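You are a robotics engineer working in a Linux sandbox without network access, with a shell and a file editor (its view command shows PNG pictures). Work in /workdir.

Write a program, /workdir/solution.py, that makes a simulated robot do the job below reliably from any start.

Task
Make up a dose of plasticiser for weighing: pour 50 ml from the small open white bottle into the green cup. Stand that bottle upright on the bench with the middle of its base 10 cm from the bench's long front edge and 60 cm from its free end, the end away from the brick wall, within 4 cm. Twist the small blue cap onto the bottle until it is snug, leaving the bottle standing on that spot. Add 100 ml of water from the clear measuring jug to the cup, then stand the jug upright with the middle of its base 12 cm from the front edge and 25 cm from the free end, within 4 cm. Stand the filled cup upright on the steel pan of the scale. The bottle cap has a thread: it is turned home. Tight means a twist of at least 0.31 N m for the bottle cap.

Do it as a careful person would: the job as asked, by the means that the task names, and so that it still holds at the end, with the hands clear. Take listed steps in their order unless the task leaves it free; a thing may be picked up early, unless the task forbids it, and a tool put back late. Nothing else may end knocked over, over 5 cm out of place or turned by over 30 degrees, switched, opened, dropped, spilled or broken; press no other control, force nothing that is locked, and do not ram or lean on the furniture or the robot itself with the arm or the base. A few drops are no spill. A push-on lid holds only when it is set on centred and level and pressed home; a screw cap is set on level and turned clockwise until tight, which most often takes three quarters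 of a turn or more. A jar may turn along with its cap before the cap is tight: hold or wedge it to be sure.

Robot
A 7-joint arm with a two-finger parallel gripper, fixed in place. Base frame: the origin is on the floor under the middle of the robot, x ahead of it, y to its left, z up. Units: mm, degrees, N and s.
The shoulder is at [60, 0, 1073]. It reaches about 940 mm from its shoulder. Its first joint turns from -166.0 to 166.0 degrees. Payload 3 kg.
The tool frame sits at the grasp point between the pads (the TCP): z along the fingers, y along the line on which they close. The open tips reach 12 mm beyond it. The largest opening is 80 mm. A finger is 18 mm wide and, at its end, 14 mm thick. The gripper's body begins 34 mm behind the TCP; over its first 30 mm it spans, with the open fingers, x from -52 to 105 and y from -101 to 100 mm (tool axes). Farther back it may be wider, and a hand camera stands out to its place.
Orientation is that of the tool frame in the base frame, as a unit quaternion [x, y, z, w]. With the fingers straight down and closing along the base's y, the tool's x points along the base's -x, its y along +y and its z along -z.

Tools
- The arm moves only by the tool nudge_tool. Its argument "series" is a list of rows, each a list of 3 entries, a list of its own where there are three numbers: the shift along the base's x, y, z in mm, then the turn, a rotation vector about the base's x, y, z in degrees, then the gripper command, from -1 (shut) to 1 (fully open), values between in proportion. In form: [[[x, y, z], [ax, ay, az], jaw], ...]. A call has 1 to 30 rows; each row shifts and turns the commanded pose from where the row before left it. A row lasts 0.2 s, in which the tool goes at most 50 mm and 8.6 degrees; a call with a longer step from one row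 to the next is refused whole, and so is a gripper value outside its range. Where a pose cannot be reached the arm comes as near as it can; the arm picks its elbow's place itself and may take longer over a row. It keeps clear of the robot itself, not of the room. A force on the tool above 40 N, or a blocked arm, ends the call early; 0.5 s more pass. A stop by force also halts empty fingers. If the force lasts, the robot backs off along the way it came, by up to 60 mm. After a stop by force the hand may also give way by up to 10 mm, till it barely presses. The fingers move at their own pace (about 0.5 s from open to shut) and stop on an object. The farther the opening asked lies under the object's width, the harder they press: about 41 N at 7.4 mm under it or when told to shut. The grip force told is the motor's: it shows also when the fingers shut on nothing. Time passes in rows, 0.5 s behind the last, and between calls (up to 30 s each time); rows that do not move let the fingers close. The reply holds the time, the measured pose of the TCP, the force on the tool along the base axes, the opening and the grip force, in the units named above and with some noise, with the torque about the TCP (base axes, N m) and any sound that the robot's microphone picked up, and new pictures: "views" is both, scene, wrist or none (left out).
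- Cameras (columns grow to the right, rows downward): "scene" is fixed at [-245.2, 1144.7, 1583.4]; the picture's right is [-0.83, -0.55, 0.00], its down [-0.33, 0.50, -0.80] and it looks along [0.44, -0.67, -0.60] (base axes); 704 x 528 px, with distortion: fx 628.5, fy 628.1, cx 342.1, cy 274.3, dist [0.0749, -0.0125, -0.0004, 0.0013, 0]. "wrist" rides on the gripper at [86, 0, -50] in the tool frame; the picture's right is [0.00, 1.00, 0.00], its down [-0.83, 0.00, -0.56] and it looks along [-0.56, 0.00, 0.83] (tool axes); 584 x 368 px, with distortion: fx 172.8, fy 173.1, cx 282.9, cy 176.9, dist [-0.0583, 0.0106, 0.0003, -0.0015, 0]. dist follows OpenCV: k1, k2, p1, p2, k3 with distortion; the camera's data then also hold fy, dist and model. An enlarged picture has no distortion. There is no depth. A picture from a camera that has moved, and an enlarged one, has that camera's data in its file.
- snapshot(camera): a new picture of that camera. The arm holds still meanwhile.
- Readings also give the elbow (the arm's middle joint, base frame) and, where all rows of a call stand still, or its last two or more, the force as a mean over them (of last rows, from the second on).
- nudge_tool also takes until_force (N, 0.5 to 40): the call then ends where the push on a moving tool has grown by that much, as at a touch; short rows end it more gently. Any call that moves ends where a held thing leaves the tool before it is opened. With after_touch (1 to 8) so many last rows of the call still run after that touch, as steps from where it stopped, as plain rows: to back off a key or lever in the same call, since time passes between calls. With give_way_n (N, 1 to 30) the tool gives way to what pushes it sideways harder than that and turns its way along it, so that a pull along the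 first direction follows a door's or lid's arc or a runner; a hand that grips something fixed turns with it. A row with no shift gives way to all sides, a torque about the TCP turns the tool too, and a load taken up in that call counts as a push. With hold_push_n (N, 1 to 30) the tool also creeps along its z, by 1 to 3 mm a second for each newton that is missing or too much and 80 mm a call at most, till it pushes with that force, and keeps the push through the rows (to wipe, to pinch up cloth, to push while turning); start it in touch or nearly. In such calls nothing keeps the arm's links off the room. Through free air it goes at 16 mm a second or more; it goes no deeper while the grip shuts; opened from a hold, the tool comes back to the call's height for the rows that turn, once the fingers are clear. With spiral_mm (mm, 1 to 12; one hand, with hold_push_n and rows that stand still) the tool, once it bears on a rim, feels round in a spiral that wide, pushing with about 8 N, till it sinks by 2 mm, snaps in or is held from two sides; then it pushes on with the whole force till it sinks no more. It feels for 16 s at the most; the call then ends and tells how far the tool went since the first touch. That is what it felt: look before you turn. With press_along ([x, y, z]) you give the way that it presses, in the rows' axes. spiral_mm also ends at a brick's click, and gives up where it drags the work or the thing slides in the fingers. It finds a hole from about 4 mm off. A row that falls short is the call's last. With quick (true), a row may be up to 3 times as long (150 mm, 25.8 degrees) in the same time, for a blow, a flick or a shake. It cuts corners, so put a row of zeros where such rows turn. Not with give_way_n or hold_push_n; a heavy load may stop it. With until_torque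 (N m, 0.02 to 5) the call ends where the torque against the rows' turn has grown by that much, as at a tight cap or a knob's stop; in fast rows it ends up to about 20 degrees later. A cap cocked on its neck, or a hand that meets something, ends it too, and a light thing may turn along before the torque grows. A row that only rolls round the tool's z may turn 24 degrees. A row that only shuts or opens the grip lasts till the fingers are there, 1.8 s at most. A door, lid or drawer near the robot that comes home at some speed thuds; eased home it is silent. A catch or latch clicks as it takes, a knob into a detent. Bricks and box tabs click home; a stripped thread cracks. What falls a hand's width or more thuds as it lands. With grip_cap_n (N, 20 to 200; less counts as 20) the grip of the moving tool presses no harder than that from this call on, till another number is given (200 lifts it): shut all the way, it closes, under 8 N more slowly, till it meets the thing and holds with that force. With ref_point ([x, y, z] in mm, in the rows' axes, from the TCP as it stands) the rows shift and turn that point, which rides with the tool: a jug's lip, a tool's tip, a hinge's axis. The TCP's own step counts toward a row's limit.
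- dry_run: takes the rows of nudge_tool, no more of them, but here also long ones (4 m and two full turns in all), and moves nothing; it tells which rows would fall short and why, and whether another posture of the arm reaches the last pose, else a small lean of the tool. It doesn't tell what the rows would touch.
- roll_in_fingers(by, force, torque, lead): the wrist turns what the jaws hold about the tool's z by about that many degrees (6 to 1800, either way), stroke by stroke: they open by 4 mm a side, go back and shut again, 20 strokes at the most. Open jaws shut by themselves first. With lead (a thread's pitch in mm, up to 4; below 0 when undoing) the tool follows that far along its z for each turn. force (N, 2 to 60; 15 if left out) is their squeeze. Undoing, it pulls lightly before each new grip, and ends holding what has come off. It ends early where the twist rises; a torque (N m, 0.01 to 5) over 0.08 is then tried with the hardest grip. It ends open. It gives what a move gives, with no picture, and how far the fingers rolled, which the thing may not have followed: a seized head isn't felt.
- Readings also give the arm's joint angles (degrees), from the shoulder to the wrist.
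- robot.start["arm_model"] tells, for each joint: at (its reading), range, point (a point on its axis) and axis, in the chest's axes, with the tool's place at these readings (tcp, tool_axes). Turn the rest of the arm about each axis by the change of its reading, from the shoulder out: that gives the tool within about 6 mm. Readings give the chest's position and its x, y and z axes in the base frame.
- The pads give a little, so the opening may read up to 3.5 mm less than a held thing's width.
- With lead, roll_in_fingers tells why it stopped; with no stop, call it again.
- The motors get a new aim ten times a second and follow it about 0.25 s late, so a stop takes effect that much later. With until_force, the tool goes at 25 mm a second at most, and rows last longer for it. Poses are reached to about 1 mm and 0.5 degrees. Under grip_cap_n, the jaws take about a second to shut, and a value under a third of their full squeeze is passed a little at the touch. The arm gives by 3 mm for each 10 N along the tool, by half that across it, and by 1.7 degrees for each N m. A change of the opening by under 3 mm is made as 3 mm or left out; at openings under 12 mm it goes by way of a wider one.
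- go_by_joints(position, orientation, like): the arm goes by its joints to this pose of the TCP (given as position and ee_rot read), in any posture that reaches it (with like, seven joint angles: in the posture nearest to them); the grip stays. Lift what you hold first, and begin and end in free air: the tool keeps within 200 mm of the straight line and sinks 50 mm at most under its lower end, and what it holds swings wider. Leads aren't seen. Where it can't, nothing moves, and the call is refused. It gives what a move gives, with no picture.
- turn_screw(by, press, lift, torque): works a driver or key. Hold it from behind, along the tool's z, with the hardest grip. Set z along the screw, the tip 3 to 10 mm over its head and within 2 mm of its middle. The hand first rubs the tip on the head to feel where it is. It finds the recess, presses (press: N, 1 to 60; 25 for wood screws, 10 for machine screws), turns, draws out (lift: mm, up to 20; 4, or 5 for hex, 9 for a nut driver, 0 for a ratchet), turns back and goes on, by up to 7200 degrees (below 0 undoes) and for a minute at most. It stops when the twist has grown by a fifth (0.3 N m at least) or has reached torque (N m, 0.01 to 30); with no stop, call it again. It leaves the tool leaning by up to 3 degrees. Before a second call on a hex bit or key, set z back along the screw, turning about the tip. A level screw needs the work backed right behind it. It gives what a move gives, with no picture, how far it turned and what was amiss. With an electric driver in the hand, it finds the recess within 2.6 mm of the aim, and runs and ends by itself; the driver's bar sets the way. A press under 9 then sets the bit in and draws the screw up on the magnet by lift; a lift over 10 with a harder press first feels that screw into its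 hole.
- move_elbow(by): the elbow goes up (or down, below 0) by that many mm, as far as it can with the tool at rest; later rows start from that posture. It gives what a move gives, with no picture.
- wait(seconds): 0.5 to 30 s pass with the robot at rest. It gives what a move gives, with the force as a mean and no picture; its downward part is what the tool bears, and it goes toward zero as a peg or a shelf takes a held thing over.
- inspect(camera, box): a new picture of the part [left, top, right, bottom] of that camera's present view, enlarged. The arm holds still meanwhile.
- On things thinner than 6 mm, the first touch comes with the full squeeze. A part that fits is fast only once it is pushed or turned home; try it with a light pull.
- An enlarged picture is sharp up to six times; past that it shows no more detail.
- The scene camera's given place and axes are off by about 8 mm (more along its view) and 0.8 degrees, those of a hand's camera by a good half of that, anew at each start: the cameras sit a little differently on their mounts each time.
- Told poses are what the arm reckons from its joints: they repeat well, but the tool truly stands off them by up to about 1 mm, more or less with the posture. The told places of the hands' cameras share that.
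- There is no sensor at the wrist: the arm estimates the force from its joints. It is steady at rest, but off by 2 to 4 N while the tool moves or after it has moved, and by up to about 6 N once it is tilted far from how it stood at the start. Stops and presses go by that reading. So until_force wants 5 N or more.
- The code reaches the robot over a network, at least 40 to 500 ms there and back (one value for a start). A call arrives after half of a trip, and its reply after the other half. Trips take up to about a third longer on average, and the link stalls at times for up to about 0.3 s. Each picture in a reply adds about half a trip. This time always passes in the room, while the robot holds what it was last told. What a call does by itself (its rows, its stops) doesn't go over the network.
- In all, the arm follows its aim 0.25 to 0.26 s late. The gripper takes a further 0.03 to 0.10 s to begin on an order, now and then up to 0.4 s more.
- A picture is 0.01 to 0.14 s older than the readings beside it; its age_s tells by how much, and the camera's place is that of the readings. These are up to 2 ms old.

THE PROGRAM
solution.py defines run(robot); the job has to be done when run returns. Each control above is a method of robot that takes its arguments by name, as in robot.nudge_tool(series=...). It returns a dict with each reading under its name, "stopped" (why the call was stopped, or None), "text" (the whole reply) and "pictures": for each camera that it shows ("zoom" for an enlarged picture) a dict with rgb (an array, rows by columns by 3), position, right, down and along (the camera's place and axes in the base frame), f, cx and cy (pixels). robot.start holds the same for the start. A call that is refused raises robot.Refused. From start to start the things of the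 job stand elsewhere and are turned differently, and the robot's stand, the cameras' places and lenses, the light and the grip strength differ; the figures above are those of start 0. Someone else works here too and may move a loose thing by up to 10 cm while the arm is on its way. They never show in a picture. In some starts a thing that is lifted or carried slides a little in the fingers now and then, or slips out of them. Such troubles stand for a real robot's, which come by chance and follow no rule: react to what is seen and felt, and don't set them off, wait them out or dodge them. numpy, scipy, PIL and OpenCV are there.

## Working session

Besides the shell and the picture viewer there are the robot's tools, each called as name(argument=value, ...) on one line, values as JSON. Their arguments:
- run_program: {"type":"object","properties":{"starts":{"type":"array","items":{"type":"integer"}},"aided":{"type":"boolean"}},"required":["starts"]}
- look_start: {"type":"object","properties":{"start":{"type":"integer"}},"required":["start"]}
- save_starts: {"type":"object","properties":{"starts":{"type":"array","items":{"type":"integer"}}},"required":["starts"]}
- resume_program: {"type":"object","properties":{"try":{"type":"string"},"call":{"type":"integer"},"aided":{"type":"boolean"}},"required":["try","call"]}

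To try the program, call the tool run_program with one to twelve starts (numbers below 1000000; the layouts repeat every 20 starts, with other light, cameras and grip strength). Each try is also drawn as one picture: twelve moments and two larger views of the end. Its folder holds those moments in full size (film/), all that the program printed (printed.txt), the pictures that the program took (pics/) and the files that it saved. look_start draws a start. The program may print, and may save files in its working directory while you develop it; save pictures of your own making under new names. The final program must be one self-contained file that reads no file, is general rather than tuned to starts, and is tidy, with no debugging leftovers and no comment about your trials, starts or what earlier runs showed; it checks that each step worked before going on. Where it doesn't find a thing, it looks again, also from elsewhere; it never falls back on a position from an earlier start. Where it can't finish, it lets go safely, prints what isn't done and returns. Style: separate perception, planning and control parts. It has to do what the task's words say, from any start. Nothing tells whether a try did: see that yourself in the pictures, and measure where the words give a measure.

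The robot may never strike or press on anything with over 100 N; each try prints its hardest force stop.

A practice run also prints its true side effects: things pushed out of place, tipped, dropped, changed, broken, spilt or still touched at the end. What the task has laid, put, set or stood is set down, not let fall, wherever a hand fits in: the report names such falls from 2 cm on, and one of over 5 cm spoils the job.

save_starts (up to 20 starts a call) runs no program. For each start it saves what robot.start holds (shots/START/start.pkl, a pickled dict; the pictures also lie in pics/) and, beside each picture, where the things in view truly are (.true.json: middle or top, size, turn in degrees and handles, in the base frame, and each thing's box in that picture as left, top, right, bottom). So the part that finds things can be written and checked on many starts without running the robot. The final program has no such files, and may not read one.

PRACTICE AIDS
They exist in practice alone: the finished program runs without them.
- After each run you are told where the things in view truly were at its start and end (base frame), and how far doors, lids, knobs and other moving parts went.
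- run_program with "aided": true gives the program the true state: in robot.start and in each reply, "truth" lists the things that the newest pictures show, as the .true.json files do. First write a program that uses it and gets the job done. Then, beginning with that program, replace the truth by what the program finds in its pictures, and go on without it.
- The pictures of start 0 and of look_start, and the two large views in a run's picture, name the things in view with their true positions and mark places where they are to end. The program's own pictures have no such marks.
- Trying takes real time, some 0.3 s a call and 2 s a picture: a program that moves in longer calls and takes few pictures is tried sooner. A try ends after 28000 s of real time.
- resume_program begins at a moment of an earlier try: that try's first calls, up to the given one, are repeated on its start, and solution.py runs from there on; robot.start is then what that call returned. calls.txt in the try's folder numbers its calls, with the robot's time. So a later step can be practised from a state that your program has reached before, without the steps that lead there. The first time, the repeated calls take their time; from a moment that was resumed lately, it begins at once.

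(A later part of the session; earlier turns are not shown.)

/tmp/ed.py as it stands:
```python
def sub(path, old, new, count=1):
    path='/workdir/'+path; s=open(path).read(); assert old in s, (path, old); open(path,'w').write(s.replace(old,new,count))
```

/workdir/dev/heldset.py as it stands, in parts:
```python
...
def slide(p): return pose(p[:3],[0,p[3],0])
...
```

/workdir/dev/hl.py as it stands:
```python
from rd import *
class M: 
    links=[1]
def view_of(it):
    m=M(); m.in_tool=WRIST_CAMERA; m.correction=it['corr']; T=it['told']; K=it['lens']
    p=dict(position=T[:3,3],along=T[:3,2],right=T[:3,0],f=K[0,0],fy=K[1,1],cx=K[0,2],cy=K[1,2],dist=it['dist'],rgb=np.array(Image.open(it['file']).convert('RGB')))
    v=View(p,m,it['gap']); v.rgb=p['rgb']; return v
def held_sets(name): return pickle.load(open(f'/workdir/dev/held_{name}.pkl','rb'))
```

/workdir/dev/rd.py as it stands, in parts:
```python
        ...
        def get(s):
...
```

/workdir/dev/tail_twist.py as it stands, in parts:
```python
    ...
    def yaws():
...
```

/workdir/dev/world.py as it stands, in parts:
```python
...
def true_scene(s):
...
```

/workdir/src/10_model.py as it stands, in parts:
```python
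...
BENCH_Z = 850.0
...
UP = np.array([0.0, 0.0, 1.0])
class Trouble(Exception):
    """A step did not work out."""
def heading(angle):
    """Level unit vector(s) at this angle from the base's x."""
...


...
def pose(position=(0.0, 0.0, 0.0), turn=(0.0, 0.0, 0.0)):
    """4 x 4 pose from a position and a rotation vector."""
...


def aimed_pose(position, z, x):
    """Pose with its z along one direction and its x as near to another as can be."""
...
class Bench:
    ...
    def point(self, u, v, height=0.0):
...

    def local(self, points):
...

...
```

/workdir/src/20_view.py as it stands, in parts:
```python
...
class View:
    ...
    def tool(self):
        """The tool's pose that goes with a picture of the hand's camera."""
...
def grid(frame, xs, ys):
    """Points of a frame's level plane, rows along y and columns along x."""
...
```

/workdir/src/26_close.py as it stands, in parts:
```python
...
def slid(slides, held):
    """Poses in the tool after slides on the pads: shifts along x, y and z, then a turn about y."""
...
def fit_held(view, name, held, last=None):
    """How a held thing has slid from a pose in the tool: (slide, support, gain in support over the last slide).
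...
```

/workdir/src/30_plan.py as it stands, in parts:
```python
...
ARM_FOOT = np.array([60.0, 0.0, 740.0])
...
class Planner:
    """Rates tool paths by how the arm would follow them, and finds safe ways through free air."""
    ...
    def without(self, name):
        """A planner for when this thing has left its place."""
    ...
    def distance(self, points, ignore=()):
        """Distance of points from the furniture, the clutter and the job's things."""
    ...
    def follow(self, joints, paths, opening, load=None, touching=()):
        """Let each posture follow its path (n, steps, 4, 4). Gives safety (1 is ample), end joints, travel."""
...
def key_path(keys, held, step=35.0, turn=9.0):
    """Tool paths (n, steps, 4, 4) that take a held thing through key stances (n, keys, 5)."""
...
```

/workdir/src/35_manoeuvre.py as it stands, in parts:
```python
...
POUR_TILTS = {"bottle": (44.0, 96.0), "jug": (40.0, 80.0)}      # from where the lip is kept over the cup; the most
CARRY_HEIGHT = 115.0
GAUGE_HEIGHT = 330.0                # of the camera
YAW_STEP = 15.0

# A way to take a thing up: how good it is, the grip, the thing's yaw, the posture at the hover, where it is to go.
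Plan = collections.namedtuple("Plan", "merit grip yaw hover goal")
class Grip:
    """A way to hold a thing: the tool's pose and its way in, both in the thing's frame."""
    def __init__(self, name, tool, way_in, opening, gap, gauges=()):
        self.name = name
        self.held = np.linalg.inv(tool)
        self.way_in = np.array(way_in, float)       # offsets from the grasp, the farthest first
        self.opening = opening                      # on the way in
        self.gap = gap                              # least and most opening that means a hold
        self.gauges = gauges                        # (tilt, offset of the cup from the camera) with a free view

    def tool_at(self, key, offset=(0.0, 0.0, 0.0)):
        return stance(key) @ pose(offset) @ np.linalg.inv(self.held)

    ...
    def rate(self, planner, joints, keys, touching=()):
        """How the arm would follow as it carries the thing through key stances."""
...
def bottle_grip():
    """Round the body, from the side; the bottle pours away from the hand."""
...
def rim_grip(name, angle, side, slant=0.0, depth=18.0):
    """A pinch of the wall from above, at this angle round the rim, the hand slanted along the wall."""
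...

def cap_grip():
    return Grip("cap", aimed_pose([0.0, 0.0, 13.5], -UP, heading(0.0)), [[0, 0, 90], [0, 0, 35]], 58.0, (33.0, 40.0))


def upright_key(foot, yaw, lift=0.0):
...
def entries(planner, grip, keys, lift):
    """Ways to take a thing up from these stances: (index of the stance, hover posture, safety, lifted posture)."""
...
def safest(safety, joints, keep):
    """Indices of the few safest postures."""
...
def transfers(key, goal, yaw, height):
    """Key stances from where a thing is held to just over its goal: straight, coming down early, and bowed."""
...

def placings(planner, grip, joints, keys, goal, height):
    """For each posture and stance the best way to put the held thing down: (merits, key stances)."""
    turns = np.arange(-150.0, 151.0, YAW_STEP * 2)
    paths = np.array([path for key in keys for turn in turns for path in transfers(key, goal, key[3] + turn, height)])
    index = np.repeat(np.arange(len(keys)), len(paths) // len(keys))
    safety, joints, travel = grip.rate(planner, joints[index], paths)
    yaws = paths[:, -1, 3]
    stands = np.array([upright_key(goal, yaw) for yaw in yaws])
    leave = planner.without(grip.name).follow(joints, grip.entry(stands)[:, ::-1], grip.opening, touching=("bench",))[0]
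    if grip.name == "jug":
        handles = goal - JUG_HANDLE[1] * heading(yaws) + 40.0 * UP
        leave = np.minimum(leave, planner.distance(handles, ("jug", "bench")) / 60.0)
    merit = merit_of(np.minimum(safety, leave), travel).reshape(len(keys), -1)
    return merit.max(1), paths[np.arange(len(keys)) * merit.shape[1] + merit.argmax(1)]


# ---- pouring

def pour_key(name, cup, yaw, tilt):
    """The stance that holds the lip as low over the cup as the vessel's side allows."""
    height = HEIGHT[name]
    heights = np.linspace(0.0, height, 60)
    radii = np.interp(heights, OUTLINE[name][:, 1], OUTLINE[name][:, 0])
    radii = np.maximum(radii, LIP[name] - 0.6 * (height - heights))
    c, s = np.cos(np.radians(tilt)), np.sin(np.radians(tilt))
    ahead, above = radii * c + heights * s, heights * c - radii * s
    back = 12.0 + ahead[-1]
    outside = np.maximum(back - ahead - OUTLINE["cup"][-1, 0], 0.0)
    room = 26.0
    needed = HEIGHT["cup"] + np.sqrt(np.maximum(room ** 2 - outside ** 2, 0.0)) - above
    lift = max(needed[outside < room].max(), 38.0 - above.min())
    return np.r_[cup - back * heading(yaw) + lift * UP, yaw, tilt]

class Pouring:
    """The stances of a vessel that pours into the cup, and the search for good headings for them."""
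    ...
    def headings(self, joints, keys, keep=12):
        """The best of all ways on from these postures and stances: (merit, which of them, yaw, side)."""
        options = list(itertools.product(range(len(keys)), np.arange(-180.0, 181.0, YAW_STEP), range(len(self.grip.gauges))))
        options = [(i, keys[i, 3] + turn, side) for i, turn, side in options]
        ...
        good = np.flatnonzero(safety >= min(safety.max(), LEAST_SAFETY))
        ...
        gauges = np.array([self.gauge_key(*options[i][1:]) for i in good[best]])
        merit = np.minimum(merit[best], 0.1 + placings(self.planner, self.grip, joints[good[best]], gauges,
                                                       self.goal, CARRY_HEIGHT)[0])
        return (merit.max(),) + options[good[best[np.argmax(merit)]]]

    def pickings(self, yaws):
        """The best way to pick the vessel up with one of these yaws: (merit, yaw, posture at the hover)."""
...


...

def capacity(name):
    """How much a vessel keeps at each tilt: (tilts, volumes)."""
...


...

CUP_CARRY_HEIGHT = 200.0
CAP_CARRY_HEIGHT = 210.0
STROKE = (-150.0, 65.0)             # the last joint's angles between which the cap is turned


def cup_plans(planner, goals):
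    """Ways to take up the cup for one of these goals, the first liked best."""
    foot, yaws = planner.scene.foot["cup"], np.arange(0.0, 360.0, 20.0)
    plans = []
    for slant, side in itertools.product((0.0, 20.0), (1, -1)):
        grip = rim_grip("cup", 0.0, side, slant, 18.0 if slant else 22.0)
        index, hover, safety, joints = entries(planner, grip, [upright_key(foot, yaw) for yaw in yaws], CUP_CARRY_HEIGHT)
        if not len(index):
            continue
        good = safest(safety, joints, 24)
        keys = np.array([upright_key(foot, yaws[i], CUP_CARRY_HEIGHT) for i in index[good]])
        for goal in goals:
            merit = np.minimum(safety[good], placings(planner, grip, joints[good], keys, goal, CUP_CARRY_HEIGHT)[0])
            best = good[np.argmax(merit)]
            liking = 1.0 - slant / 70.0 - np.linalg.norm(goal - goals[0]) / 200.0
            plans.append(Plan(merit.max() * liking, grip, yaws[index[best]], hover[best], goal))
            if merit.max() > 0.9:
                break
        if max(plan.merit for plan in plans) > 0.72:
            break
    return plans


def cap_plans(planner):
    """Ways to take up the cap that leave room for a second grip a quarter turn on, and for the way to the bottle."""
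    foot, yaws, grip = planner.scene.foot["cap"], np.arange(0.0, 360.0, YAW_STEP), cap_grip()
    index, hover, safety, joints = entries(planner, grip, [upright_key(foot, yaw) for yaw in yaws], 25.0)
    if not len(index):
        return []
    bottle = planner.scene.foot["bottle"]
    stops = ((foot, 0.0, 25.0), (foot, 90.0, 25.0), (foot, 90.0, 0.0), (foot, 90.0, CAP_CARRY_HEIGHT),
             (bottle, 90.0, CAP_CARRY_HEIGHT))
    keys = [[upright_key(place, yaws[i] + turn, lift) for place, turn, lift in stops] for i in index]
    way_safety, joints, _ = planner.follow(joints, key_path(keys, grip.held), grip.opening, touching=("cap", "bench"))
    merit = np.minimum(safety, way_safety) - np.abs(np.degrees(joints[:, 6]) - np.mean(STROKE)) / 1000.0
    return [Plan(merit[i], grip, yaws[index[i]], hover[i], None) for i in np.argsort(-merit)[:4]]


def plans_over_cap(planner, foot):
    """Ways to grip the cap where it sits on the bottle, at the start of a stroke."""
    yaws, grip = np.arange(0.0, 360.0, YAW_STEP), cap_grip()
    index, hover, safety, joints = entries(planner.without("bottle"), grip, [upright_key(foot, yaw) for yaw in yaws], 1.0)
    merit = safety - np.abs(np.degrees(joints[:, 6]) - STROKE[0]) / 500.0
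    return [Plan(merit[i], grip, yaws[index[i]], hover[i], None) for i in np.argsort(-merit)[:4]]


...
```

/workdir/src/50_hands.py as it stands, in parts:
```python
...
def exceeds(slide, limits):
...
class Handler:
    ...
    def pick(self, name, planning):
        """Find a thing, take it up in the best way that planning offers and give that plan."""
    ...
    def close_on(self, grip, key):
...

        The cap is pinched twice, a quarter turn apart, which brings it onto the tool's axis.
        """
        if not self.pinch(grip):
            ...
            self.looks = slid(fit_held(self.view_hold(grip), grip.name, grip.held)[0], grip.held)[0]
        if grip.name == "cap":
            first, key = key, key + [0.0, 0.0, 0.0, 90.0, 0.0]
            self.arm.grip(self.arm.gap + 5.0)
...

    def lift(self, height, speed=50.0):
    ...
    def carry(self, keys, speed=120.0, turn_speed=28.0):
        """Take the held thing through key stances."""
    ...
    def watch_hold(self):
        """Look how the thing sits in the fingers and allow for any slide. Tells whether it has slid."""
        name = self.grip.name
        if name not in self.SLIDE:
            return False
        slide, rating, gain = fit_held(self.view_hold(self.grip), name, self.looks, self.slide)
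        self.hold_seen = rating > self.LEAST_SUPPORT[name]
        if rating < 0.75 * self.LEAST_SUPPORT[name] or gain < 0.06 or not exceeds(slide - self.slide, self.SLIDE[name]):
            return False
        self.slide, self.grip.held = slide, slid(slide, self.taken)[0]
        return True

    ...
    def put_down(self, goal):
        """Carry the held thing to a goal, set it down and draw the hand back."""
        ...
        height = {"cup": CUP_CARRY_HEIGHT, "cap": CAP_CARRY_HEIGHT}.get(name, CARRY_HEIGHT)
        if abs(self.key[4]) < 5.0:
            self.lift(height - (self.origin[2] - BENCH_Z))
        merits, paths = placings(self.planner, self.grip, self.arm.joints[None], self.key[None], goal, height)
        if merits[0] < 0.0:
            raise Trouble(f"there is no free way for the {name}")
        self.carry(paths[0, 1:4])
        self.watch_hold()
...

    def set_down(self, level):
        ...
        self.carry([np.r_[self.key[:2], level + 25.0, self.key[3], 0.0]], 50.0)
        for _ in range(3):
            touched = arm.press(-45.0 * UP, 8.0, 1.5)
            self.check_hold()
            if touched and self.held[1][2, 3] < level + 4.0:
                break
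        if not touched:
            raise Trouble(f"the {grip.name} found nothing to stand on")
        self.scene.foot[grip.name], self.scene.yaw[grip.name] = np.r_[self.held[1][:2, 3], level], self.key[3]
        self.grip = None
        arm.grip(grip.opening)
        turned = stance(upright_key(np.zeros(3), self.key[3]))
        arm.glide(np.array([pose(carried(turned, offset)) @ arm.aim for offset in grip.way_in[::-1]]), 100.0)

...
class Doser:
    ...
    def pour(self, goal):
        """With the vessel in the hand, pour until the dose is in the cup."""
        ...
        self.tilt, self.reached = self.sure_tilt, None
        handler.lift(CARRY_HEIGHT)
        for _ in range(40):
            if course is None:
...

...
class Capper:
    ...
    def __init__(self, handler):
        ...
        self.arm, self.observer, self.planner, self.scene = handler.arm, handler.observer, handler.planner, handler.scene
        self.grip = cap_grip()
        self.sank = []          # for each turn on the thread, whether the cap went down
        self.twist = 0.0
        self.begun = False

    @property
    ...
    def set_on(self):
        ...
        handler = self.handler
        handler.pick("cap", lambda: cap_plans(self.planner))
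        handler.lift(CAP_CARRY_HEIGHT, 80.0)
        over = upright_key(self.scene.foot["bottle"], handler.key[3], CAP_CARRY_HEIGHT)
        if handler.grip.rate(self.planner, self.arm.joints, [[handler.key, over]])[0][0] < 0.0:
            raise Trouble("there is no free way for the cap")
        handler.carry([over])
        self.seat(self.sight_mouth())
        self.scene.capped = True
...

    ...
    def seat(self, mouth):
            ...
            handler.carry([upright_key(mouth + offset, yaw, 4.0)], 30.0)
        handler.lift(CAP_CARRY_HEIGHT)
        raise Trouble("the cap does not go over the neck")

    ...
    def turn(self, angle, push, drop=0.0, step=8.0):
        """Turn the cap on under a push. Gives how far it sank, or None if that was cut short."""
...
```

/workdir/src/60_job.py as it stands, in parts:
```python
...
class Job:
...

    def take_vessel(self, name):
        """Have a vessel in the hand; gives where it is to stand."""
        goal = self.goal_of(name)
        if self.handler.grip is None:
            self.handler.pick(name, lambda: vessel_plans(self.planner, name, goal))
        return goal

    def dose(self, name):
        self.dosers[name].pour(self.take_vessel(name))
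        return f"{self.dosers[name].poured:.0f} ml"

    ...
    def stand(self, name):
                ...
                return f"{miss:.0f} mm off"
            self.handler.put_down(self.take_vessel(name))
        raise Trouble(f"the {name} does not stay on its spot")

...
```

```bash
cd /workdir && cat > /tmp/hb.py <<'E'
import sys; sys.path.insert(0,'/workdir/dev')
from hl import *
from multiprocessing import Pool
S=held_sets('bottle')
def job(k):
    label,held,items=S[k]; out=[]
    looks=None; slide=np.zeros(4)
    for it in items:
        v=view_of(it)
        if looks is None: looks=slid(fit_held(v,'bottle',held)[0],held)[0]; continue
        s,r,g=fit_held(v,'bottle',looks,slide)
        if not (r<0.315 or g<0.06 or not exceeds(s-slide,(2.5,1.2))): slide=s
        t=[it[k] for k in it if k in('true','p','slide')]
        out.append((label,round(np.degrees(np.arccos((v.tool@held)[2,2]))),np.round(t[0],1),slide[[0,2,3]].round(1),round(r,2)))
    return out
print(S[0][2][0].keys())
with Pool(8) as p:
    for o in p.map(job,range(len(S))):
        last=None
        for x in o:
            if last is None or np.abs(x[2]-last).max()>0.8 or abs(x[2][2]-x[3][2])>1.2: 
                if np.abs(x[2]).max()>0.8 or np.abs(x[3]).max()>0: print(*x,'ERR %.1f'%(x[3][2]-x[2][2]))
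            last=x[2]
E
nproc; python3 /tmp/hb.py
```

```text
2
dict_keys(['i', 'file', 'told', 'lens', 'dist', 'corr', 'tool', 'gap', 'p'])
019_start21/0 44 [-0.1 -0.8  1. ] [0. 0. 0.] 0.7 ERR -1.0
019_start26/0 44 [-7.6  5.5  7. ] [-8.8  0.   3.6] 0.55 ERR -3.4
019_start26/0 51 [-8.8  8.  17.7] [-11.6   5.4  18.5] 0.55 ERR 0.8
019_start26/0 62 [-10.2   9.7  26.1] [-12.8   4.4  25.6] 0.64 ERR -0.5
019_start26/0 63 [-9.3  9.4 25.9] [-12.8   4.4  25.6] 0.66 ERR -0.3
019_start26/0 63 [-10.2   9.5  26.9] [-12.8   4.4  25.6] 0.67 ERR -1.3
019_start26/0 60 [-10.   12.4  31.2] [-14.8   6.   31.1] 0.55 ERR -0.1
019_start26/0 57 [-11.2  17.1  35.2] [-18.9   7.8  34.2] 0.55 ERR -1.0
019_start26/0 6 [ -4.8   9.3 -18. ] [-14.6   5.7  30.2] 0.74 ERR 48.2
019_start26/0 4 [ -3.7   9.  -23.3] [-14.6   5.7  30.2] 0.74 ERR 53.5
019_start26/1 0 [-3.2  0.3 -0.9] [-3.6  1.4  1.1] 0.79 ERR 2.0
027_start21/0 44 [-0.9 -0.7  1.1] [0. 0. 0.] 0.7 ERR -1.1
027_start21/0 44 [-0.8  0.3  1.1] [0. 0. 0.] 0.7 ERR -1.1
027_start21/0 44 [-0.8  0.1  2.1] [-0.5 -1.4 -1.2] 0.64 ERR -3.3
027_start21/0 44 [-1.  -0.1  2. ] [-0.5 -1.4 -1.2] 0.66 ERR -3.2
027_start21/0 44 [-1.  -0.3  2. ] [-0.5 -1.4 -1.2] 0.65 ERR -3.2
027_start21/0 44 [-1.4 -0.2  1.9] [-0.5 -1.4 -1.2] 0.65 ERR -3.1
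027_start21/0 44 [-0.6 -0.1  1.8] [-0.5 -1.4 -1.2] 0.63 ERR -3.0
027_start21/0 44 [-1.3 -0.1  2. ] [-0.5 -1.4 -1.2] 0.61 ERR -3.2
027_start21/0 44 [-1.8  0.   1.9] [-0.5 -1.4 -1.2] 0.64 ERR -3.1
027_start21/0 44 [-1.4 -0.6  2.9] [-0.5 -1.4 -1.2] 0.62 ERR -4.1
027_start21/0 44 [-1.4  0.6  2.9] [-0.5 -1.4 -1.2] 0.62 ERR -4.1
027_start21/0 44 [-1.4  0.7  2.7] [-0.5 -1.4 -1.2] 0.61 ERR -3.9
027_start21/0 44 [-1.4 -0.3  2.7] [-0.5 -1.4 -1.2] 0.6 ERR -3.9
027_start21/0 44 [-1.3  0.   2.8] [-0.5 -1.4 -1.2] 0.61 ERR -4.0
027_start21/0 44 [-1.5  0.3  2.8] [-0.5 -1.4 -1.2] 0.6 ERR -4.0
027_start21/0 44 [-1. -0.  3.] [-0.5 -1.4 -1.2] 0.6 ERR -4.2
027_start21/0 44 [-1.2  0.3  2.9] [-0.5 -1.4 -1.2] 0.6 ERR -4.1
027_start21/0 44 [-1.6 -0.1  2.8] [-0.5 -1.4 -1.2] 0.59 ERR -4.0
027_start21/0 43 [-1.7  0.6  2.6] [-0.5 -1.4 -1.2] 0.6 ERR -3.8
027_start21/0 46 [-2.  -0.3  3. ] [-1.4  0.6  3.3] 0.57 ERR 0.3
027_start21/0 2 [-1.3  0.1  0.7] [-1.4  0.6  3.3] 0.71 ERR 2.6
027_start21/0 1 [-0.6 -0.3 -4.9] [-1.4  0.6  3.3] 0.7 ERR 8.2
/029_start2/1 44 [-0.7  0.2  1. ] [0. 0. 0.] 0.61 ERR -1.0
/029_start2/1 44 [-0.9  1.1  0.2] [0. 0. 0.] 0.59 ERR -0.2
/029_start2/1 0 [-0.1  0.4 -1. ] [-0.4  0.4  1.3] 0.83 ERR 2.3
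/029_start2/1 0 [-0.7  0.2 -1.2] [-0.4  0.4  1.3] 0.83 ERR 2.5
/029_start2/2 44 [ 1.1  0.3 -0.2] [0. 0. 0.] 0.6 ERR 0.2
/029_start2/2 44 [0.2 1.2 0.7] [0. 0. 0.] 0.58 ERR -0.7
/029_start2/2 44 [-0.3  0.   0.9] [0. 0. 0.] 0.56 ERR -0.9
/029_start2/2 43 [-0.3  1.1  1.4] [-0.6  0.4  1.4] 0.58 ERR 0.0
/029_start2/2 43 [-0.   0.1  1.4] [-0.6  0.4  1.4] 0.58 ERR 0.0
/029_start2/2 43 [-0.3  1.1  1.4] [-0.6  0.4  1.4] 0.58 ERR 0.0
/029_start2/2 0 [-0.   0.4 -2.3] [-0.6  0.4  1.4] 0.79 ERR 3.7
/029_start2/2 0 [0.2 0.3 1.6] [-0.6  0.4  1.4] 0.79 ERR -0.2
029_start30/0 44 [ 1.  -0.4 -0.3] [0. 0. 0.] 0.71 ERR 0.3
029_start30/0 44 [-4.7  1.1  1.9] [-5.   1.   2.8] 0.67 ERR 0.9
029_start30/0 43 [-8.9  2.4  2.5] [-8.7  2.   3.3] 0.66 ERR 0.8
029_start30/0 44 [-8.8  2.2  3.7] [-8.7  2.   3.3] 0.66 ERR -0.4
029_start30/0 43 [-12.3   3.6   3.4] [-12.4   3.    4.6] 0.69 ERR 1.2
029_start30/0 43 [-13.9   6.1   6.5] [-14.9   5.1   7.3] 0.75 ERR 0.8
029_start30/0 44 [-13.5   9.9   5.7] [-14.6   8.4   6.6] 0.63 ERR 0.9
029_start30/0 43 [-13.7  11.1  10.6] [-15.6   8.7  11. ] 0.72 ERR 0.4
029_start30/0 43 [-15.4  12.6  14.4] [-18.2   9.1  14.8] 0.73 ERR 0.4
029_start30/0 43 [-16.8  16.5  17.7] [-20.9   8.7  17. ] 0.81 ERR -0.7
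029_start30/0 43 [-16.5  16.4  18.6] [-20.9   8.7  17. ] 0.83 ERR -1.6
029_start30/0 43 [-17.2  16.5  18.5] [-20.9   8.7  17. ] 0.83 ERR -1.5
029_start30/0 43 [-18.   19.3  20.6] [-23.2  10.4  20.7] 0.8 ERR 0.1
029_start30/0 43 [-16.5  21.4  25.5] [-23.6  10.8  25. ] 0.67 ERR -0.5
029_start30/0 43 [-18.1  26.9  34.5] [-30.   11.4  33.4] 0.61 ERR -1.1
029_start30/0 43 [-20.4  30.1  34.6] [-33.4  12.4  33.8] 0.65 ERR -0.8
029_start30/0 43 [-20.1  30.3  35.3] [-33.4  12.4  33.8] 0.65 ERR -1.5
029_start30/0 43 [-19.5  30.5  35.5] [-33.4  12.4  33.8] 0.66 ERR -1.7
029_start30/0 43 [-22.3  36.5  38.4] [-39.1  14.1  37. ] 0.58 ERR -1.4
029_start30/0 43 [-18.5  38.2  41.3] [-39.1  12.4  43. ] 0.47 ERR 1.7
030_start30/0 44 [ 1.4  0.2 -0.4] [0. 0. 0.] 0.72 ERR 0.4
030_start30/0 44 [-3.   1.5  1.9] [-4.   0.6  2. ] 0.64 ERR 0.1
030_start30/0 44 [-5.9  1.   1.4] [-4.   0.6  2. ] 0.68 ERR 0.6
030_start30/0 44 [-11.4   1.6   1.2] [-12.1   2.4   1.8] 0.65 ERR 0.6
030_start30/0 1 [-11.4   3.1  -2.4] [-12.1   2.4   1.8] 0.78 ERR 4.2
030_start30/0 0 [-10.7   2.3  -2.4] [-12.1   2.4   1.8] 0.81 ERR 4.2
030_start30/1 44 [-3.5  3.3 -2.1] [-4.6  3.4 -1.8] 0.66 ERR 0.3
030_start30/1 41 [-6.3  3.6  1.4] [-6.6  4.   1.2] 0.64 ERR -0.2
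030_start30/1 0 [-6.   2.8 -0.7] [-6.6  4.   1.2] 0.76 ERR 1.9
030_start30/1 0 [-5.8  3.3 -0.7] [-6.6  4.   1.2] 0.78 ERR 1.9
030_start42/0 44 [-0.3  0.4  0.9] [0. 0. 0.] 0.69 ERR -0.9
030_start42/0 44 [-0.5  1.1  1.2] [0. 0. 0.] 0.66 ERR -1.2
030_start44/0 44 [ 1.1  1.2 -0.1] [0. 0. 0.] 0.69 ERR 0.1
030_start48/0 44 [ 1.3 -0.3 -0.3] [0. 0. 0.] 0.69 ERR 0.3
030_start48/3 6 [-0.   0.4  1.2] [-1.   0.6  1.6] 0.8 ERR 0.4
030_start48/4 44 [ 0.4 -1.1 -0.2] [0. 0. 0.] 0.7 ERR 0.2
030_start48/4 6 [-4.1  2.   1.1] [-5.1  1.7  1.4] 0.7 ERR 0.3
030_start48/4 6 [-9.8  2.8  1.1] [-10.2   3.2   1.2] 0.73 ERR 0.1
030_start48/5 44 [-6.2  3.7  6.2] [-6.3  3.   5.5] 0.64 ERR -0.7
030_start48/5 48 [-8.3  8.  13.6] [-9.8  5.9 13.1] 0.64 ERR -0.5
030_start48/5 9 [-7.6  7.7  4.2] [-9.8  5.9 13.1] 0.79 ERR 8.9
030_start48/5 9 [-7.5  7.9  4.2] [-9.8  5.9 13.1] 0.78 ERR 8.9
030_start48/6 44 [-3.1  0.5  1.9] [-3.   1.4  1.6] 0.67 ERR -0.3
030_start48/6 45 [-4.   2.9  5.6] [-4.8  2.8  4.6] 0.72 ERR -1.0
030_start48/6 49 [-6.5  7.4 11.5] [-7.8  5.1  9.7] 0.6 ERR -1.8
030_start48/6 49 [-7.2  7.2 11.6] [-7.8  5.1  9.7] 0.63 ERR -1.9
030_start48/6 49 [-6.7  8.6 14.6] [-9.1  5.8 13. ] 0.63 ERR -1.6
030_start48/6 5 [-5.5  7.5 -5.1] [-9.1  5.8 13. ] 0.73 ERR 18.1
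030_start48/6 5 [-14.8  10.1  -0.1] [-17.5   7.6   8. ] 0.66 ERR 8.1
030_start48/7 44 [-5.2  0.9  0.1] [-6.   1.4 -0.5] 0.68 ERR -0.6
030_start48/7 44 [-5.8  1.1  3.5] [-7.   2.   3.6] 0.7 ERR 0.1
030_start48/7 47 [-7.7  4.5  9.1] [-9.8  3.5  6.7] 0.62 ERR -2.4
030_start48/7 5 [-7.3  4.9  2.4] [-9.8  3.5  6.7] 0.74 ERR 4.3
030_start48/7 5 [-7.4  5.1  2.4] [-9.8  3.5  6.7] 0.75 ERR 4.3
030_start48/8 44 [-23.9   2.1  -0.1] [-24.9   3.7  -0.6] 0.67 ERR -0.5
030_start48/8 44 [-22.8   6.    7.1] [-25.2   3.4   6.6] 0.68 ERR -0.5
030_start48/8 46 [-24.    7.1   8.6] [-24.7   3.5   9. ] 0.77 ERR 0.4
030_start48/8 46 [-22.7   8.3  12.6] [-24.9   4.1  13. ] 0.77 ERR 0.4
030_start48/8 46 [-21.2  12.9  20.4] [-24.9   5.1  20.7] 0.77 ERR 0.3
030_start48/8 46 [-21.1  14.9  23.4] [-24.7   5.8  24.1] 0.73 ERR 0.7
030_start48/8 47 [-19.9  15.4  23.7] [-24.7   5.8  24.1] 0.74 ERR 0.4
030_start48/8 46 [-20.1  16.1  25.6] [-24.6   5.7  25.7] 0.74 ERR 0.1
030_start48/8 46 [-18.9  15.8  25.5] [-24.6   5.7  25.7] 0.74 ERR 0.2
030_start48/8 46 [-20.4  16.3  25.5] [-24.6   5.7  25.7] 0.74 ERR 0.2
030_start48/8 47 [-18.5  17.5  28.6] [-25.    6.5  29.1] 0.73 ERR 0.5
030_start48/8 46 [-18.2  17.7  29.6] [-25.    6.5  29.1] 0.72 ERR -0.5
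030_start48/8 2 [-14.2  15.5 -24.5] [-25.    6.5  29.1] 0.82 ERR 53.6
030_start48/8 2 [-13.4  14.6 -24.7] [-25.    6.5  29.1] 0.81 ERR 53.8
030_start48/9 44 [ 0.9 -0.2 -0.1] [0. 0. 0.] 0.68 ERR 0.1
030_start48/9 0 [ 1.1  1.  -0.2] [0. 0. 0.] 0.71 ERR 0.2
```

```bash
cd /workdir && cp -r src src_bak6 && python3 - <<'E'
import sys; sys.path.insert(0,'/tmp')
from ed import sub
M='src/35_manoeuvre.py'
sub(M,'''CARRY_HEIGHT = 115.0
''','''CARRY_HEIGHT = {"bottle": 115.0, "jug": 115.0, "cup": 200.0, "cap": 210.0}
''')
sub(M,'''        self.gauges = gauges                        # (tilt, offset of the cup from the camera) with a free view
''','''        self.gauges = gauges                        # (tilt, offset of the cup from the camera) with a free view
        self.height = CARRY_HEIGHT[name]            # how high over the bench the thing is carried
        self.centring = False                       # whether it is pinched twice, to bring it onto the tool's axis
''')
sub(M,'''def cap_grip():
    return Grip("cap", aimed_pose([0.0, 0.0, 13.5], -UP, heading(0.0)), [[0, 0, 90], [0, 0, 35]], 58.0, (33.0, 40.0))
''','''def cap_grip(slant=0.0):
    """Round the cap's side with the tips just over the bench, from above or slanted with the camera uppermost."""
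    height = 1.5 + 12.0 * np.cos(np.radians(slant)) + 10.0 * np.sin(np.radians(slant))
    tool = aimed_pose(height * UP, -UP, heading(0.0)) @ pose(turn=[0.0, slant, 0.0])
    return Grip("cap", tool, [-90.0 * tool[:3, 2], -35.0 * tool[:3, 2]], 58.0, (33.0, 40.0))
''')
sub(M,'''def placings(planner, grip, joints, keys, goal, height):''','''def placings(planner, grip, joints, keys, goal):''')
sub(M,'''transfers(key, goal, key[3] + turn, height)])''','''transfers(key, goal, key[3] + turn, grip.height)])''')
sub(M,'''    return merit.max(1), paths[np.arange(len(keys)) * merit.shape[1] + merit.argmax(1)]
''','''    return merit.max(1), paths[np.arange(len(keys)) * merit.shape[1] + merit.argmax(1)]


def moving_plan(planner, grip, yaws, goal):
    """The best way to take a thing up with this grip and one of these yaws, and to put it down at a goal."""
    foot = planner.scene.foot[grip.name]
    index, hover, safety, joints = entries(planner, grip, [upright_key(foot, yaw) for yaw in yaws], grip.height)
    if not len(index):
        return Plan(-np.inf, grip, 0.0, None, goal)
    good = safest(safety, joints, 24)
    keys = np.array([upright_key(foot, yaws[i], grip.height) for i in index[good]])
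    merit = np.minimum(safety[good], placings(planner, grip, joints[good], keys, goal)[0])
    best = good[np.argmax(merit)]
    return Plan(merit.max(), grip, yaws[index[best]], hover[best], goal)


def liked(plan, liking):
    return plan._replace(merit=liking * plan.merit)
''')
sub(M,'''        merit = np.minimum(merit[best], 0.1 + placings(self.planner, self.grip, joints[good[best]], gauges,
                                                       self.goal, CARRY_HEIGHT)[0])
''','''        merit = np.minimum(merit[best], 0.1 + placings(self.planner, self.grip, joints[good[best]], gauges, self.goal)[0])
''')
s=open(M).read()
a=s.index('    def pickings(self, yaws):'); b=s.index('def capacity(name):')
s=s[:a]+'''
def pouring_plan(planner, grip, yaws, goal):
    """The best way to take a vessel up with this grip and one of these yaws, pour from it and put it down at a goal."""
    foot = planner.scene.foot[grip.name]
    index, hover, safety, joints = entries(planner, grip, [upright_key(foot, yaw) for yaw in yaws], grip.height)
    if not len(index):
        return Plan(-np.inf, grip, 0.0, None, goal)
    good = safest(safety, joints, 10)
    keys = np.array([upright_key(foot, yaws[i], grip.height) for i in index[good]])
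    merit, which, _, _ = Pouring(planner, grip, goal).headings(joints[good], keys)
    return Plan(min(merit, safety[good[which]]), grip, yaws[index[good[which]]], hover[good[which]], goal)


def vessel_plans(planner, name, goal, planning):
    """Ways to take up a vessel. The jug is pinched beside its handle, where it hangs steadiest."""
    if name == "bottle":
        return [planning(planner, bottle_grip(), ALL_ROUND, goal)]
    plans = []
    for liking, angle, slants in ((1.0, 153.0, (0.0,)), (0.9, 153.0, (15.0, -15.0)), (0.6, 125.0, (0.0, 15.0, -15.0))):
        for way_round, side, slant in itertools.product((1, -1), (1, -1), slants):
            grip = rim_grip(name, way_round * angle, side, slant, 16.0 if slant else 22.0)
            plans.append(liked(planning(planner, grip, [planner.scene.yaw[name]], goal), liking))
        if max(plan.merit for plan in plans) > 0.55 * liking:
            break
    return plans


'''+s[b:]
a=s.index('CUP_CARRY_HEIGHT = 200.0'); b=s.index('def plans_over_cap(')
s=s[:a]+'''STROKE = (-150.0, 65.0)             # the last joint's angles between which the cap is turned


def cup_plans(planner, goals):
    """Ways to take up the cup for one of these goals, the first liked best."""
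    plans = []
    for slant, side in itertools.product((0.0, 20.0), (1, -1)):
        grip = rim_grip("cup", 0.0, side, slant, 18.0 if slant else 22.0)
        for goal in goals:
            plan = moving_plan(planner, grip, ALL_ROUND, goal)
            plans.append(liked(plan, 1.0 - slant / 70.0 - np.linalg.norm(goal - goals[0]) / 200.0))
            if plan.merit > 0.9:
                break
        if max(plan.merit for plan in plans) > 0.72:
            break
    return plans


def cap_route(foot, bottle, yaw):
    """Key stances from where the cap lies to over the bottle."""
    return [upright_key(foot, yaw, 25.0), upright_key(foot + 0.3 * (bottle - foot), yaw, CARRY_HEIGHT["cap"]),
            upright_key(bottle, yaw, CARRY_HEIGHT["cap"])]


def cap_plans(planner):
    """Ways to take up the cap for the bottle, with room for a second pinch a quarter turn on.

    Where it lies too far off or too hemmed in for that, they are ways to bring it to a better place.
    """
    foot, grip = planner.scene.foot["cap"], cap_grip()
    grip.centring = True
    index, hover, safety, joints = entries(planner, grip, [upright_key(foot, yaw) for yaw in ALL_ROUND], 25.0)
    plans = []
    if len(index):
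        keys = [[upright_key(foot, yaw + turn, lift) for turn, lift in ((0.0, 25.0), (90.0, 25.0), (90.0, 0.0))]
                + cap_route(foot, planner.scene.foot["bottle"], yaw + 90.0) for yaw in ALL_ROUND[index]]
        way_safety, joints, _ = planner.follow(joints, key_path(keys, grip.held), grip.opening, touching=("cap", "bench"))
        merit = np.minimum(safety, way_safety) - np.abs(np.degrees(joints[:, 6]) - np.mean(STROKE)) / 1000.0
        plans = [Plan(merit[i], grip, ALL_ROUND[index[i]], hover[i], None) for i in np.argsort(-merit)[:4]]
    return plans if plans and plans[0].merit > 0.45 else plans + fetching_plans(planner)


def fetching_plans(planner):
    """Ways to bring the cap to a handy place, low over the bench if there is room."""
    goal, plans = handy_place(planner), []
    if np.linalg.norm(goal - planner.scene.foot["cap"]) < 20.0:
        return []
    for height, slant in itertools.product((45.0, CARRY_HEIGHT["cap"]), (0.0, 20.0, 40.0)):
        grip = cap_grip(slant)
        grip.height = height
        plans.append(moving_plan(planner, grip, ALL_ROUND, goal))
        if plans[-1].merit > 0.6:
            break
    return plans


'''+s[b:]
s=s.replace('''    yaws, grip = np.arange(0.0, 360.0, YAW_STEP), cap_grip()
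    index, hover, safety, joints = entries(planner.without("bottle"), grip, [upright_key(foot, yaw) for yaw in yaws], 1.0)
    merit = safety - np.abs(np.degrees(joints[:, 6]) - STROKE[0]) / 500.0
    return [Plan(merit[i], grip, yaws[index[i]], hover[i], None) for i in np.argsort(-merit)[:4]]
''','''    grip = cap_grip()
    index, hover, safety, joints = entries(planner.without("bottle"), grip, [upright_key(foot, yaw) for yaw in ALL_ROUND], 1.0)
    merit = safety - np.abs(np.degrees(joints[:, 6]) - STROKE[0]) / 500.0
    return [Plan(merit[i], grip, ALL_ROUND[index[i]], hover[i], None) for i in np.argsort(-merit)[:4]]
''')
s=s.replace('''YAW_STEP = 15.0
''','''YAW_STEP = 15.0
ALL_ROUND = np.arange(0.0, 360.0, YAW_STEP)
''')
s+='''

def handy_place(planner):
    """A place for the cap, near to where it lies, that is in easy reach and leaves the hand room to turn."""
    scene = planner.scene
    places = grid(scene.bench.frame, np.arange(80.0, 950.0, 10.0), np.arange(80.0, 160.0, 10.0)).reshape(-1, 3)
    room = planner.distance(places + 60.0 * UP, ("cap", "bench"))
    reach = np.linalg.norm((places - ARM_FOOT)[:, :2], axis=1)
    return places[np.argmax(np.minimum(room, 160.0) - np.maximum(np.abs(reach - 540.0) - 160.0, 0.0)
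                            - 0.05 * np.linalg.norm(places - scene.foot["cap"], axis=1))]
'''
open(M,'w').write(s)

H='src/50_hands.py'
sub(H,'''        The cap is pinched twice, a quarter turn apart, which brings it onto the tool's axis.
''','''        A centring grip pinches twice, a quarter turn apart.
''')
sub(H,'''        if grip.name == "cap":
            first, key''','''        if grip.centring:
            first, key''')
sub(H,'''        name = self.grip.name
        height = {"cup": CUP_CARRY_HEIGHT, "cap": CAP_CARRY_HEIGHT}.get(name, CARRY_HEIGHT)
        if abs(self.key[4]) < 5.0:
            self.lift(height - (self.origin[2] - BENCH_Z))
        merits, paths = placings(self.planner, self.grip, self.arm.joints[None], self.key[None], goal, height)
        if merits[0] < 0.0:
            raise Trouble(f"there is no free way for the {name}")
''','''        if abs(self.key[4]) < 5.0:
            self.lift(self.grip.height - (self.origin[2] - BENCH_Z))
        merits, paths = placings(self.planner, self.grip, self.arm.joints[None], self.key[None], goal)
        if merits[0] < 0.0:
            raise Trouble(f"there is no free way for the {self.grip.name}")
''')
sub(H,'''        handler.lift(CARRY_HEIGHT)
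''','''        handler.lift(handler.grip.height)
''')
sub(H,'''        handler.pick("cap", lambda: cap_plans(self.planner))
        handler.lift(CAP_CARRY_HEIGHT, 80.0)
        over = upright_key(self.scene.foot["bottle"], handler.key[3], CAP_CARRY_HEIGHT)
        if handler.grip.rate(self.planner, self.arm.joints, [[handler.key, over]])[0][0] < 0.0:
            raise Trouble("there is no free way for the cap")
        handler.carry([over])
''','''        for _ in range(3):
            goal = handler.pick("cap", lambda: cap_plans(self.planner)).goal
            if goal is None:
                break
            handler.put_down(goal)
        else:
            raise Trouble("the cap does not stay in easy reach")
        route = cap_route(handler.origin, self.scene.foot["bottle"], handler.key[3])
        if handler.grip.rate(self.planner, self.arm.joints, [[handler.key] + route])[0][0] < 0.0:
            raise Trouble("there is no free way for the cap")
        handler.carry(route, 100.0)
''')
sub(H,'''        handler.lift(CAP_CARRY_HEIGHT)
''','''        handler.lift(handler.grip.height)
''')
J='src/60_job.py'
sub(J,'''    def take_vessel(self, name):
        """Have a vessel in the hand; gives where it is to stand."""''','''    def take_vessel(self, name, planning):
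        """Have a vessel in the hand; gives where it is to stand."""''')
sub(J,'vessel_plans(self.planner, name, goal))','vessel_plans(self.planner, name, goal, planning))')
sub(J,'pour(self.take_vessel(name))','pour(self.take_vessel(name, pouring_plan))')
sub(J,'put_down(self.take_vessel(name))','put_down(self.take_vessel(name, moving_plan))')
E
grep -n "CARRY_HEIGHT\|pickings" src/*.py dev/tail*.py; grep -n -B3 -A3 "def pouring_plan" src/35_manoeuvre.py
cat > /tmp/cp3.py <<'E'
import sys,time; sys.path.insert(0,'/workdir/dev')
from rd import *
def show(s,uv):
    S=true_scene(s); S.foot['bottle']=S.bench.point(600,100); S.foot['cap']=S.bench.point(*uv); P=Planner(S); t=time.time()
    pl=cap_plans(P); b=max(pl,key=lambda p:p.merit) if pl else None
    txt=f'{s} {uv} r={np.hypot(*(S.foot["cap"]-ARM_FOOT)[:2]):.0f} '
    if b is None: return txt+'NONE'
    txt+=f'merit {b.merit:.2f} '
    if b.goal is not None:
        S.foot['cap']=b.goal; d=cap_plans(P)[0]
        txt+=f'fetch slant {np.degrees(np.arccos(-b.grip.held[2,2])):.0f} h {b.grip.height} to {S.bench.local(b.goal)[:2].round()} then {d.merit:.2f}'
    return txt+f' {time.time()-t:.1f}s'
for s in range(20): print(show(s,(850,130)))
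for s in (3,4,15):
    for uv in ((950,130),(920,200),(862,183),(850,225),(850,35),(760,130),(680,110),(660,100),(600,180),(560,35),(700,200)): print(show(s,uv))
E
python3 /tmp/cp3.py
```

```text
src/35_manoeuvre.py:7:CARRY_HEIGHT = {"bottle": 115.0, "jug": 115.0, "cup": 200.0, "cap": 210.0}
src/35_manoeuvre.py:26:        self.height = CARRY_HEIGHT[name]            # how high over the bench the thing is carried
src/35_manoeuvre.py:271:    return [upright_key(foot, yaw, 25.0), upright_key(foot + 0.3 * (bottle - foot), yaw, CARRY_HEIGHT["cap"]),
src/35_manoeuvre.py:272:            upright_key(bottle, yaw, CARRY_HEIGHT["cap"])]
src/35_manoeuvre.py:298:    for height, slant in itertools.product((45.0, CARRY_HEIGHT["cap"]), (0.0, 20.0, 40.0)):
dev/tail_cal.py:19:    d=job.dosers['jug']; pouring=Pouring(job.planner,h.grip,spot); h.lift(CARRY_HEIGHT+150)
dev/tail_cal2.py:19:    d=job.dosers['bottle']; pouring=Pouring(job.planner,h.grip,spot); h.lift(CARRY_HEIGHT+150)
dev/tail_cal3.py:22:        pouring=Pouring(job.planner,h.grip,spot); h.lift(CARRY_HEIGHT)
dev/tail_flow.py:6:    d=job.dosers[name]; pouring=Pouring(job.planner,h.grip,spot); h.lift(CARRY_HEIGHT)
204-        return (merit.max(),) + options[good[best[np.argmax(merit)]]]
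205-
206-
207:def pouring_plan(planner, grip, yaws, goal):
208-    """The best way to take a vessel up with this grip and one of these yaws, pour from it and put it down at a goal."""
209-    foot = planner.scene.foot[grip.name]
210-    index, hover, safety, joints = entries(planner, grip, [upright_key(foot, yaw) for yaw in yaws], grip.height)
0 (850, 130) r=736 merit 1.00  0.2s
1 (850, 130) r=749 merit 1.00  0.2s
2 (850, 130) r=707 merit 1.00  0.2s
3 (850, 130) r=777 merit 1.00  0.2s
4 (850, 130) r=708 merit 1.00  0.2s
5 (850, 130) r=736 merit 1.00  0.2s
6 (850, 130) r=638 merit 1.00  0.2s
7 (850, 130) r=777 merit 1.00  0.2s
8 (850, 130) r=736 merit 1.00  0.2s
9 (850, 130) r=666 merit 1.00  0.2s
10 (850, 130) r=725 merit 0.99  0.2s
11 (850, 130) r=632 merit 0.98  0.2s
12 (850, 130) r=749 merit 1.00  0.2s
13 (850, 130) r=736 merit 1.00  0.2s
14 (850, 130) r=736 merit 1.00  0.2s
15 (850, 130) r=474 merit 0.99  0.1s
16 (850, 130) r=707 merit 1.00  0.2s
17 (850, 130) r=736 merit 1.00  0.2s
18 (850, 130) r=707 merit 1.00  0.2s
19 (850, 130) r=725 merit 0.99  0.2s
3 (950, 130) r=861 merit 0.83 fetch slant 20 h 45.0 to [790.  80.] then 1.00 0.4s
3 (920, 200) r=874 merit 0.80 fetch slant 40 h 45.0 to [790.  80.] then 1.00 0.4s
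3 (862, 183) r=817 merit 0.99 fetch slant 20 h 45.0 to [790.  80.] then 1.00 0.4s
3 (850, 225) r=834 merit 0.99 fetch slant 40 h 45.0 to [790.  80.] then 1.00 0.5s
3 (850, 35) r=727 merit 1.00  0.2s
3 (760, 130) r=704 merit 0.82  0.1s
3 (680, 110) r=630 merit 0.30 fetch slant 40 h 45.0 to [790.  80.] then 1.00 2.6s
3 (660, 100) r=609 merit -0.40 fetch slant 40 h 45.0 to [790.  80.] then 1.00 3.2s
3 (600, 180) r=626 merit -0.09 fetch slant 0 h 210.0 to [790.  80.] then 1.00 2.0s
3 (560, 35) r=491 merit 0.05 fetch slant 40 h 210.0 to [790.  80.] then 1.00 1.7s
3 (700, 200) r=707 merit 0.46 fetch slant 0 h 45.0 to [790.  80.] then 1.00 1.9s
4 (950, 130) r=801 merit 0.99 fetch slant 20 h 45.0 to [860.  80.] then 1.00 1.2s
4 (920, 200) r=801 merit 0.99 fetch slant 40 h 45.0 to [850.  90.] then 1.00 1.1s
4 (862, 183) r=741 merit 0.99 fetch slant 0 h 45.0 to [850.  90.] then 1.00 0.6s
4 (850, 225) r=750 merit 0.84 fetch slant 40 h 210.0 to [850.  90.] then 1.00 1.4s
4 (850, 35) r=676 merit 1.00  0.2s
4 (760, 130) r=626 merit 0.80  0.2s
4 (680, 110) r=546 merit 0.31 fetch slant 40 h 45.0 to [800.  90.] then 1.00 2.7s
4 (660, 100) r=524 merit -0.40 fetch slant 40 h 45.0 to [800.  90.] then 1.00 3.3s
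4 (600, 180) r=519 merit -0.34 fetch slant 0 h 210.0 to [800.  90.] then 1.00 2.6s
4 (560, 35) r=405 merit 0.05 fetch slant 40 h 210.0 to [800.  80.] then 1.00 1.7s
4 (700, 200) r=610 merit 0.66 fetch slant 0 h 45.0 to [800.  90.] then 1.00 0.5s
15 (950, 130) r=535 merit 1.00  0.1s
15 (920, 200) r=571 merit 1.00 fetch slant 40 h 45.0 to [920.  90.] then 1.00 0.9s
15 (862, 183) r=526 merit 0.91 fetch slant 0 h 45.0 to [860.  90.] then 1.00 0.5s
15 (850, 225) r=556 merit 0.52 fetch slant 40 h 210.0 to [850.  90.] then 1.00 1.5s
15 (850, 35) r=398 merit 0.85  0.2s
15 (760, 130) r=432 merit 0.93  0.1s
15 (680, 110) r=388 merit 0.31 fetch slant 40 h 45.0 to [800.  90.] then 0.99 2.6s
15 (660, 100) r=374 merit -0.40 fetch slant 40 h 45.0 to [800.  90.] then 0.99 3.0s
15 (600, 180) r=448 merit -0.49 fetch slant 0 h 45.0 to [800.  90.] then 0.99 4.2s
15 (560, 35) r=305 merit -0.43 fetch slant 0 h 210.0 to [800.  80.] then 0.92 3.0s
15 (700, 200) r=480 merit 0.27 fetch slant 0 h 45.0 to [800.  90.] then 0.99 1.6s
```

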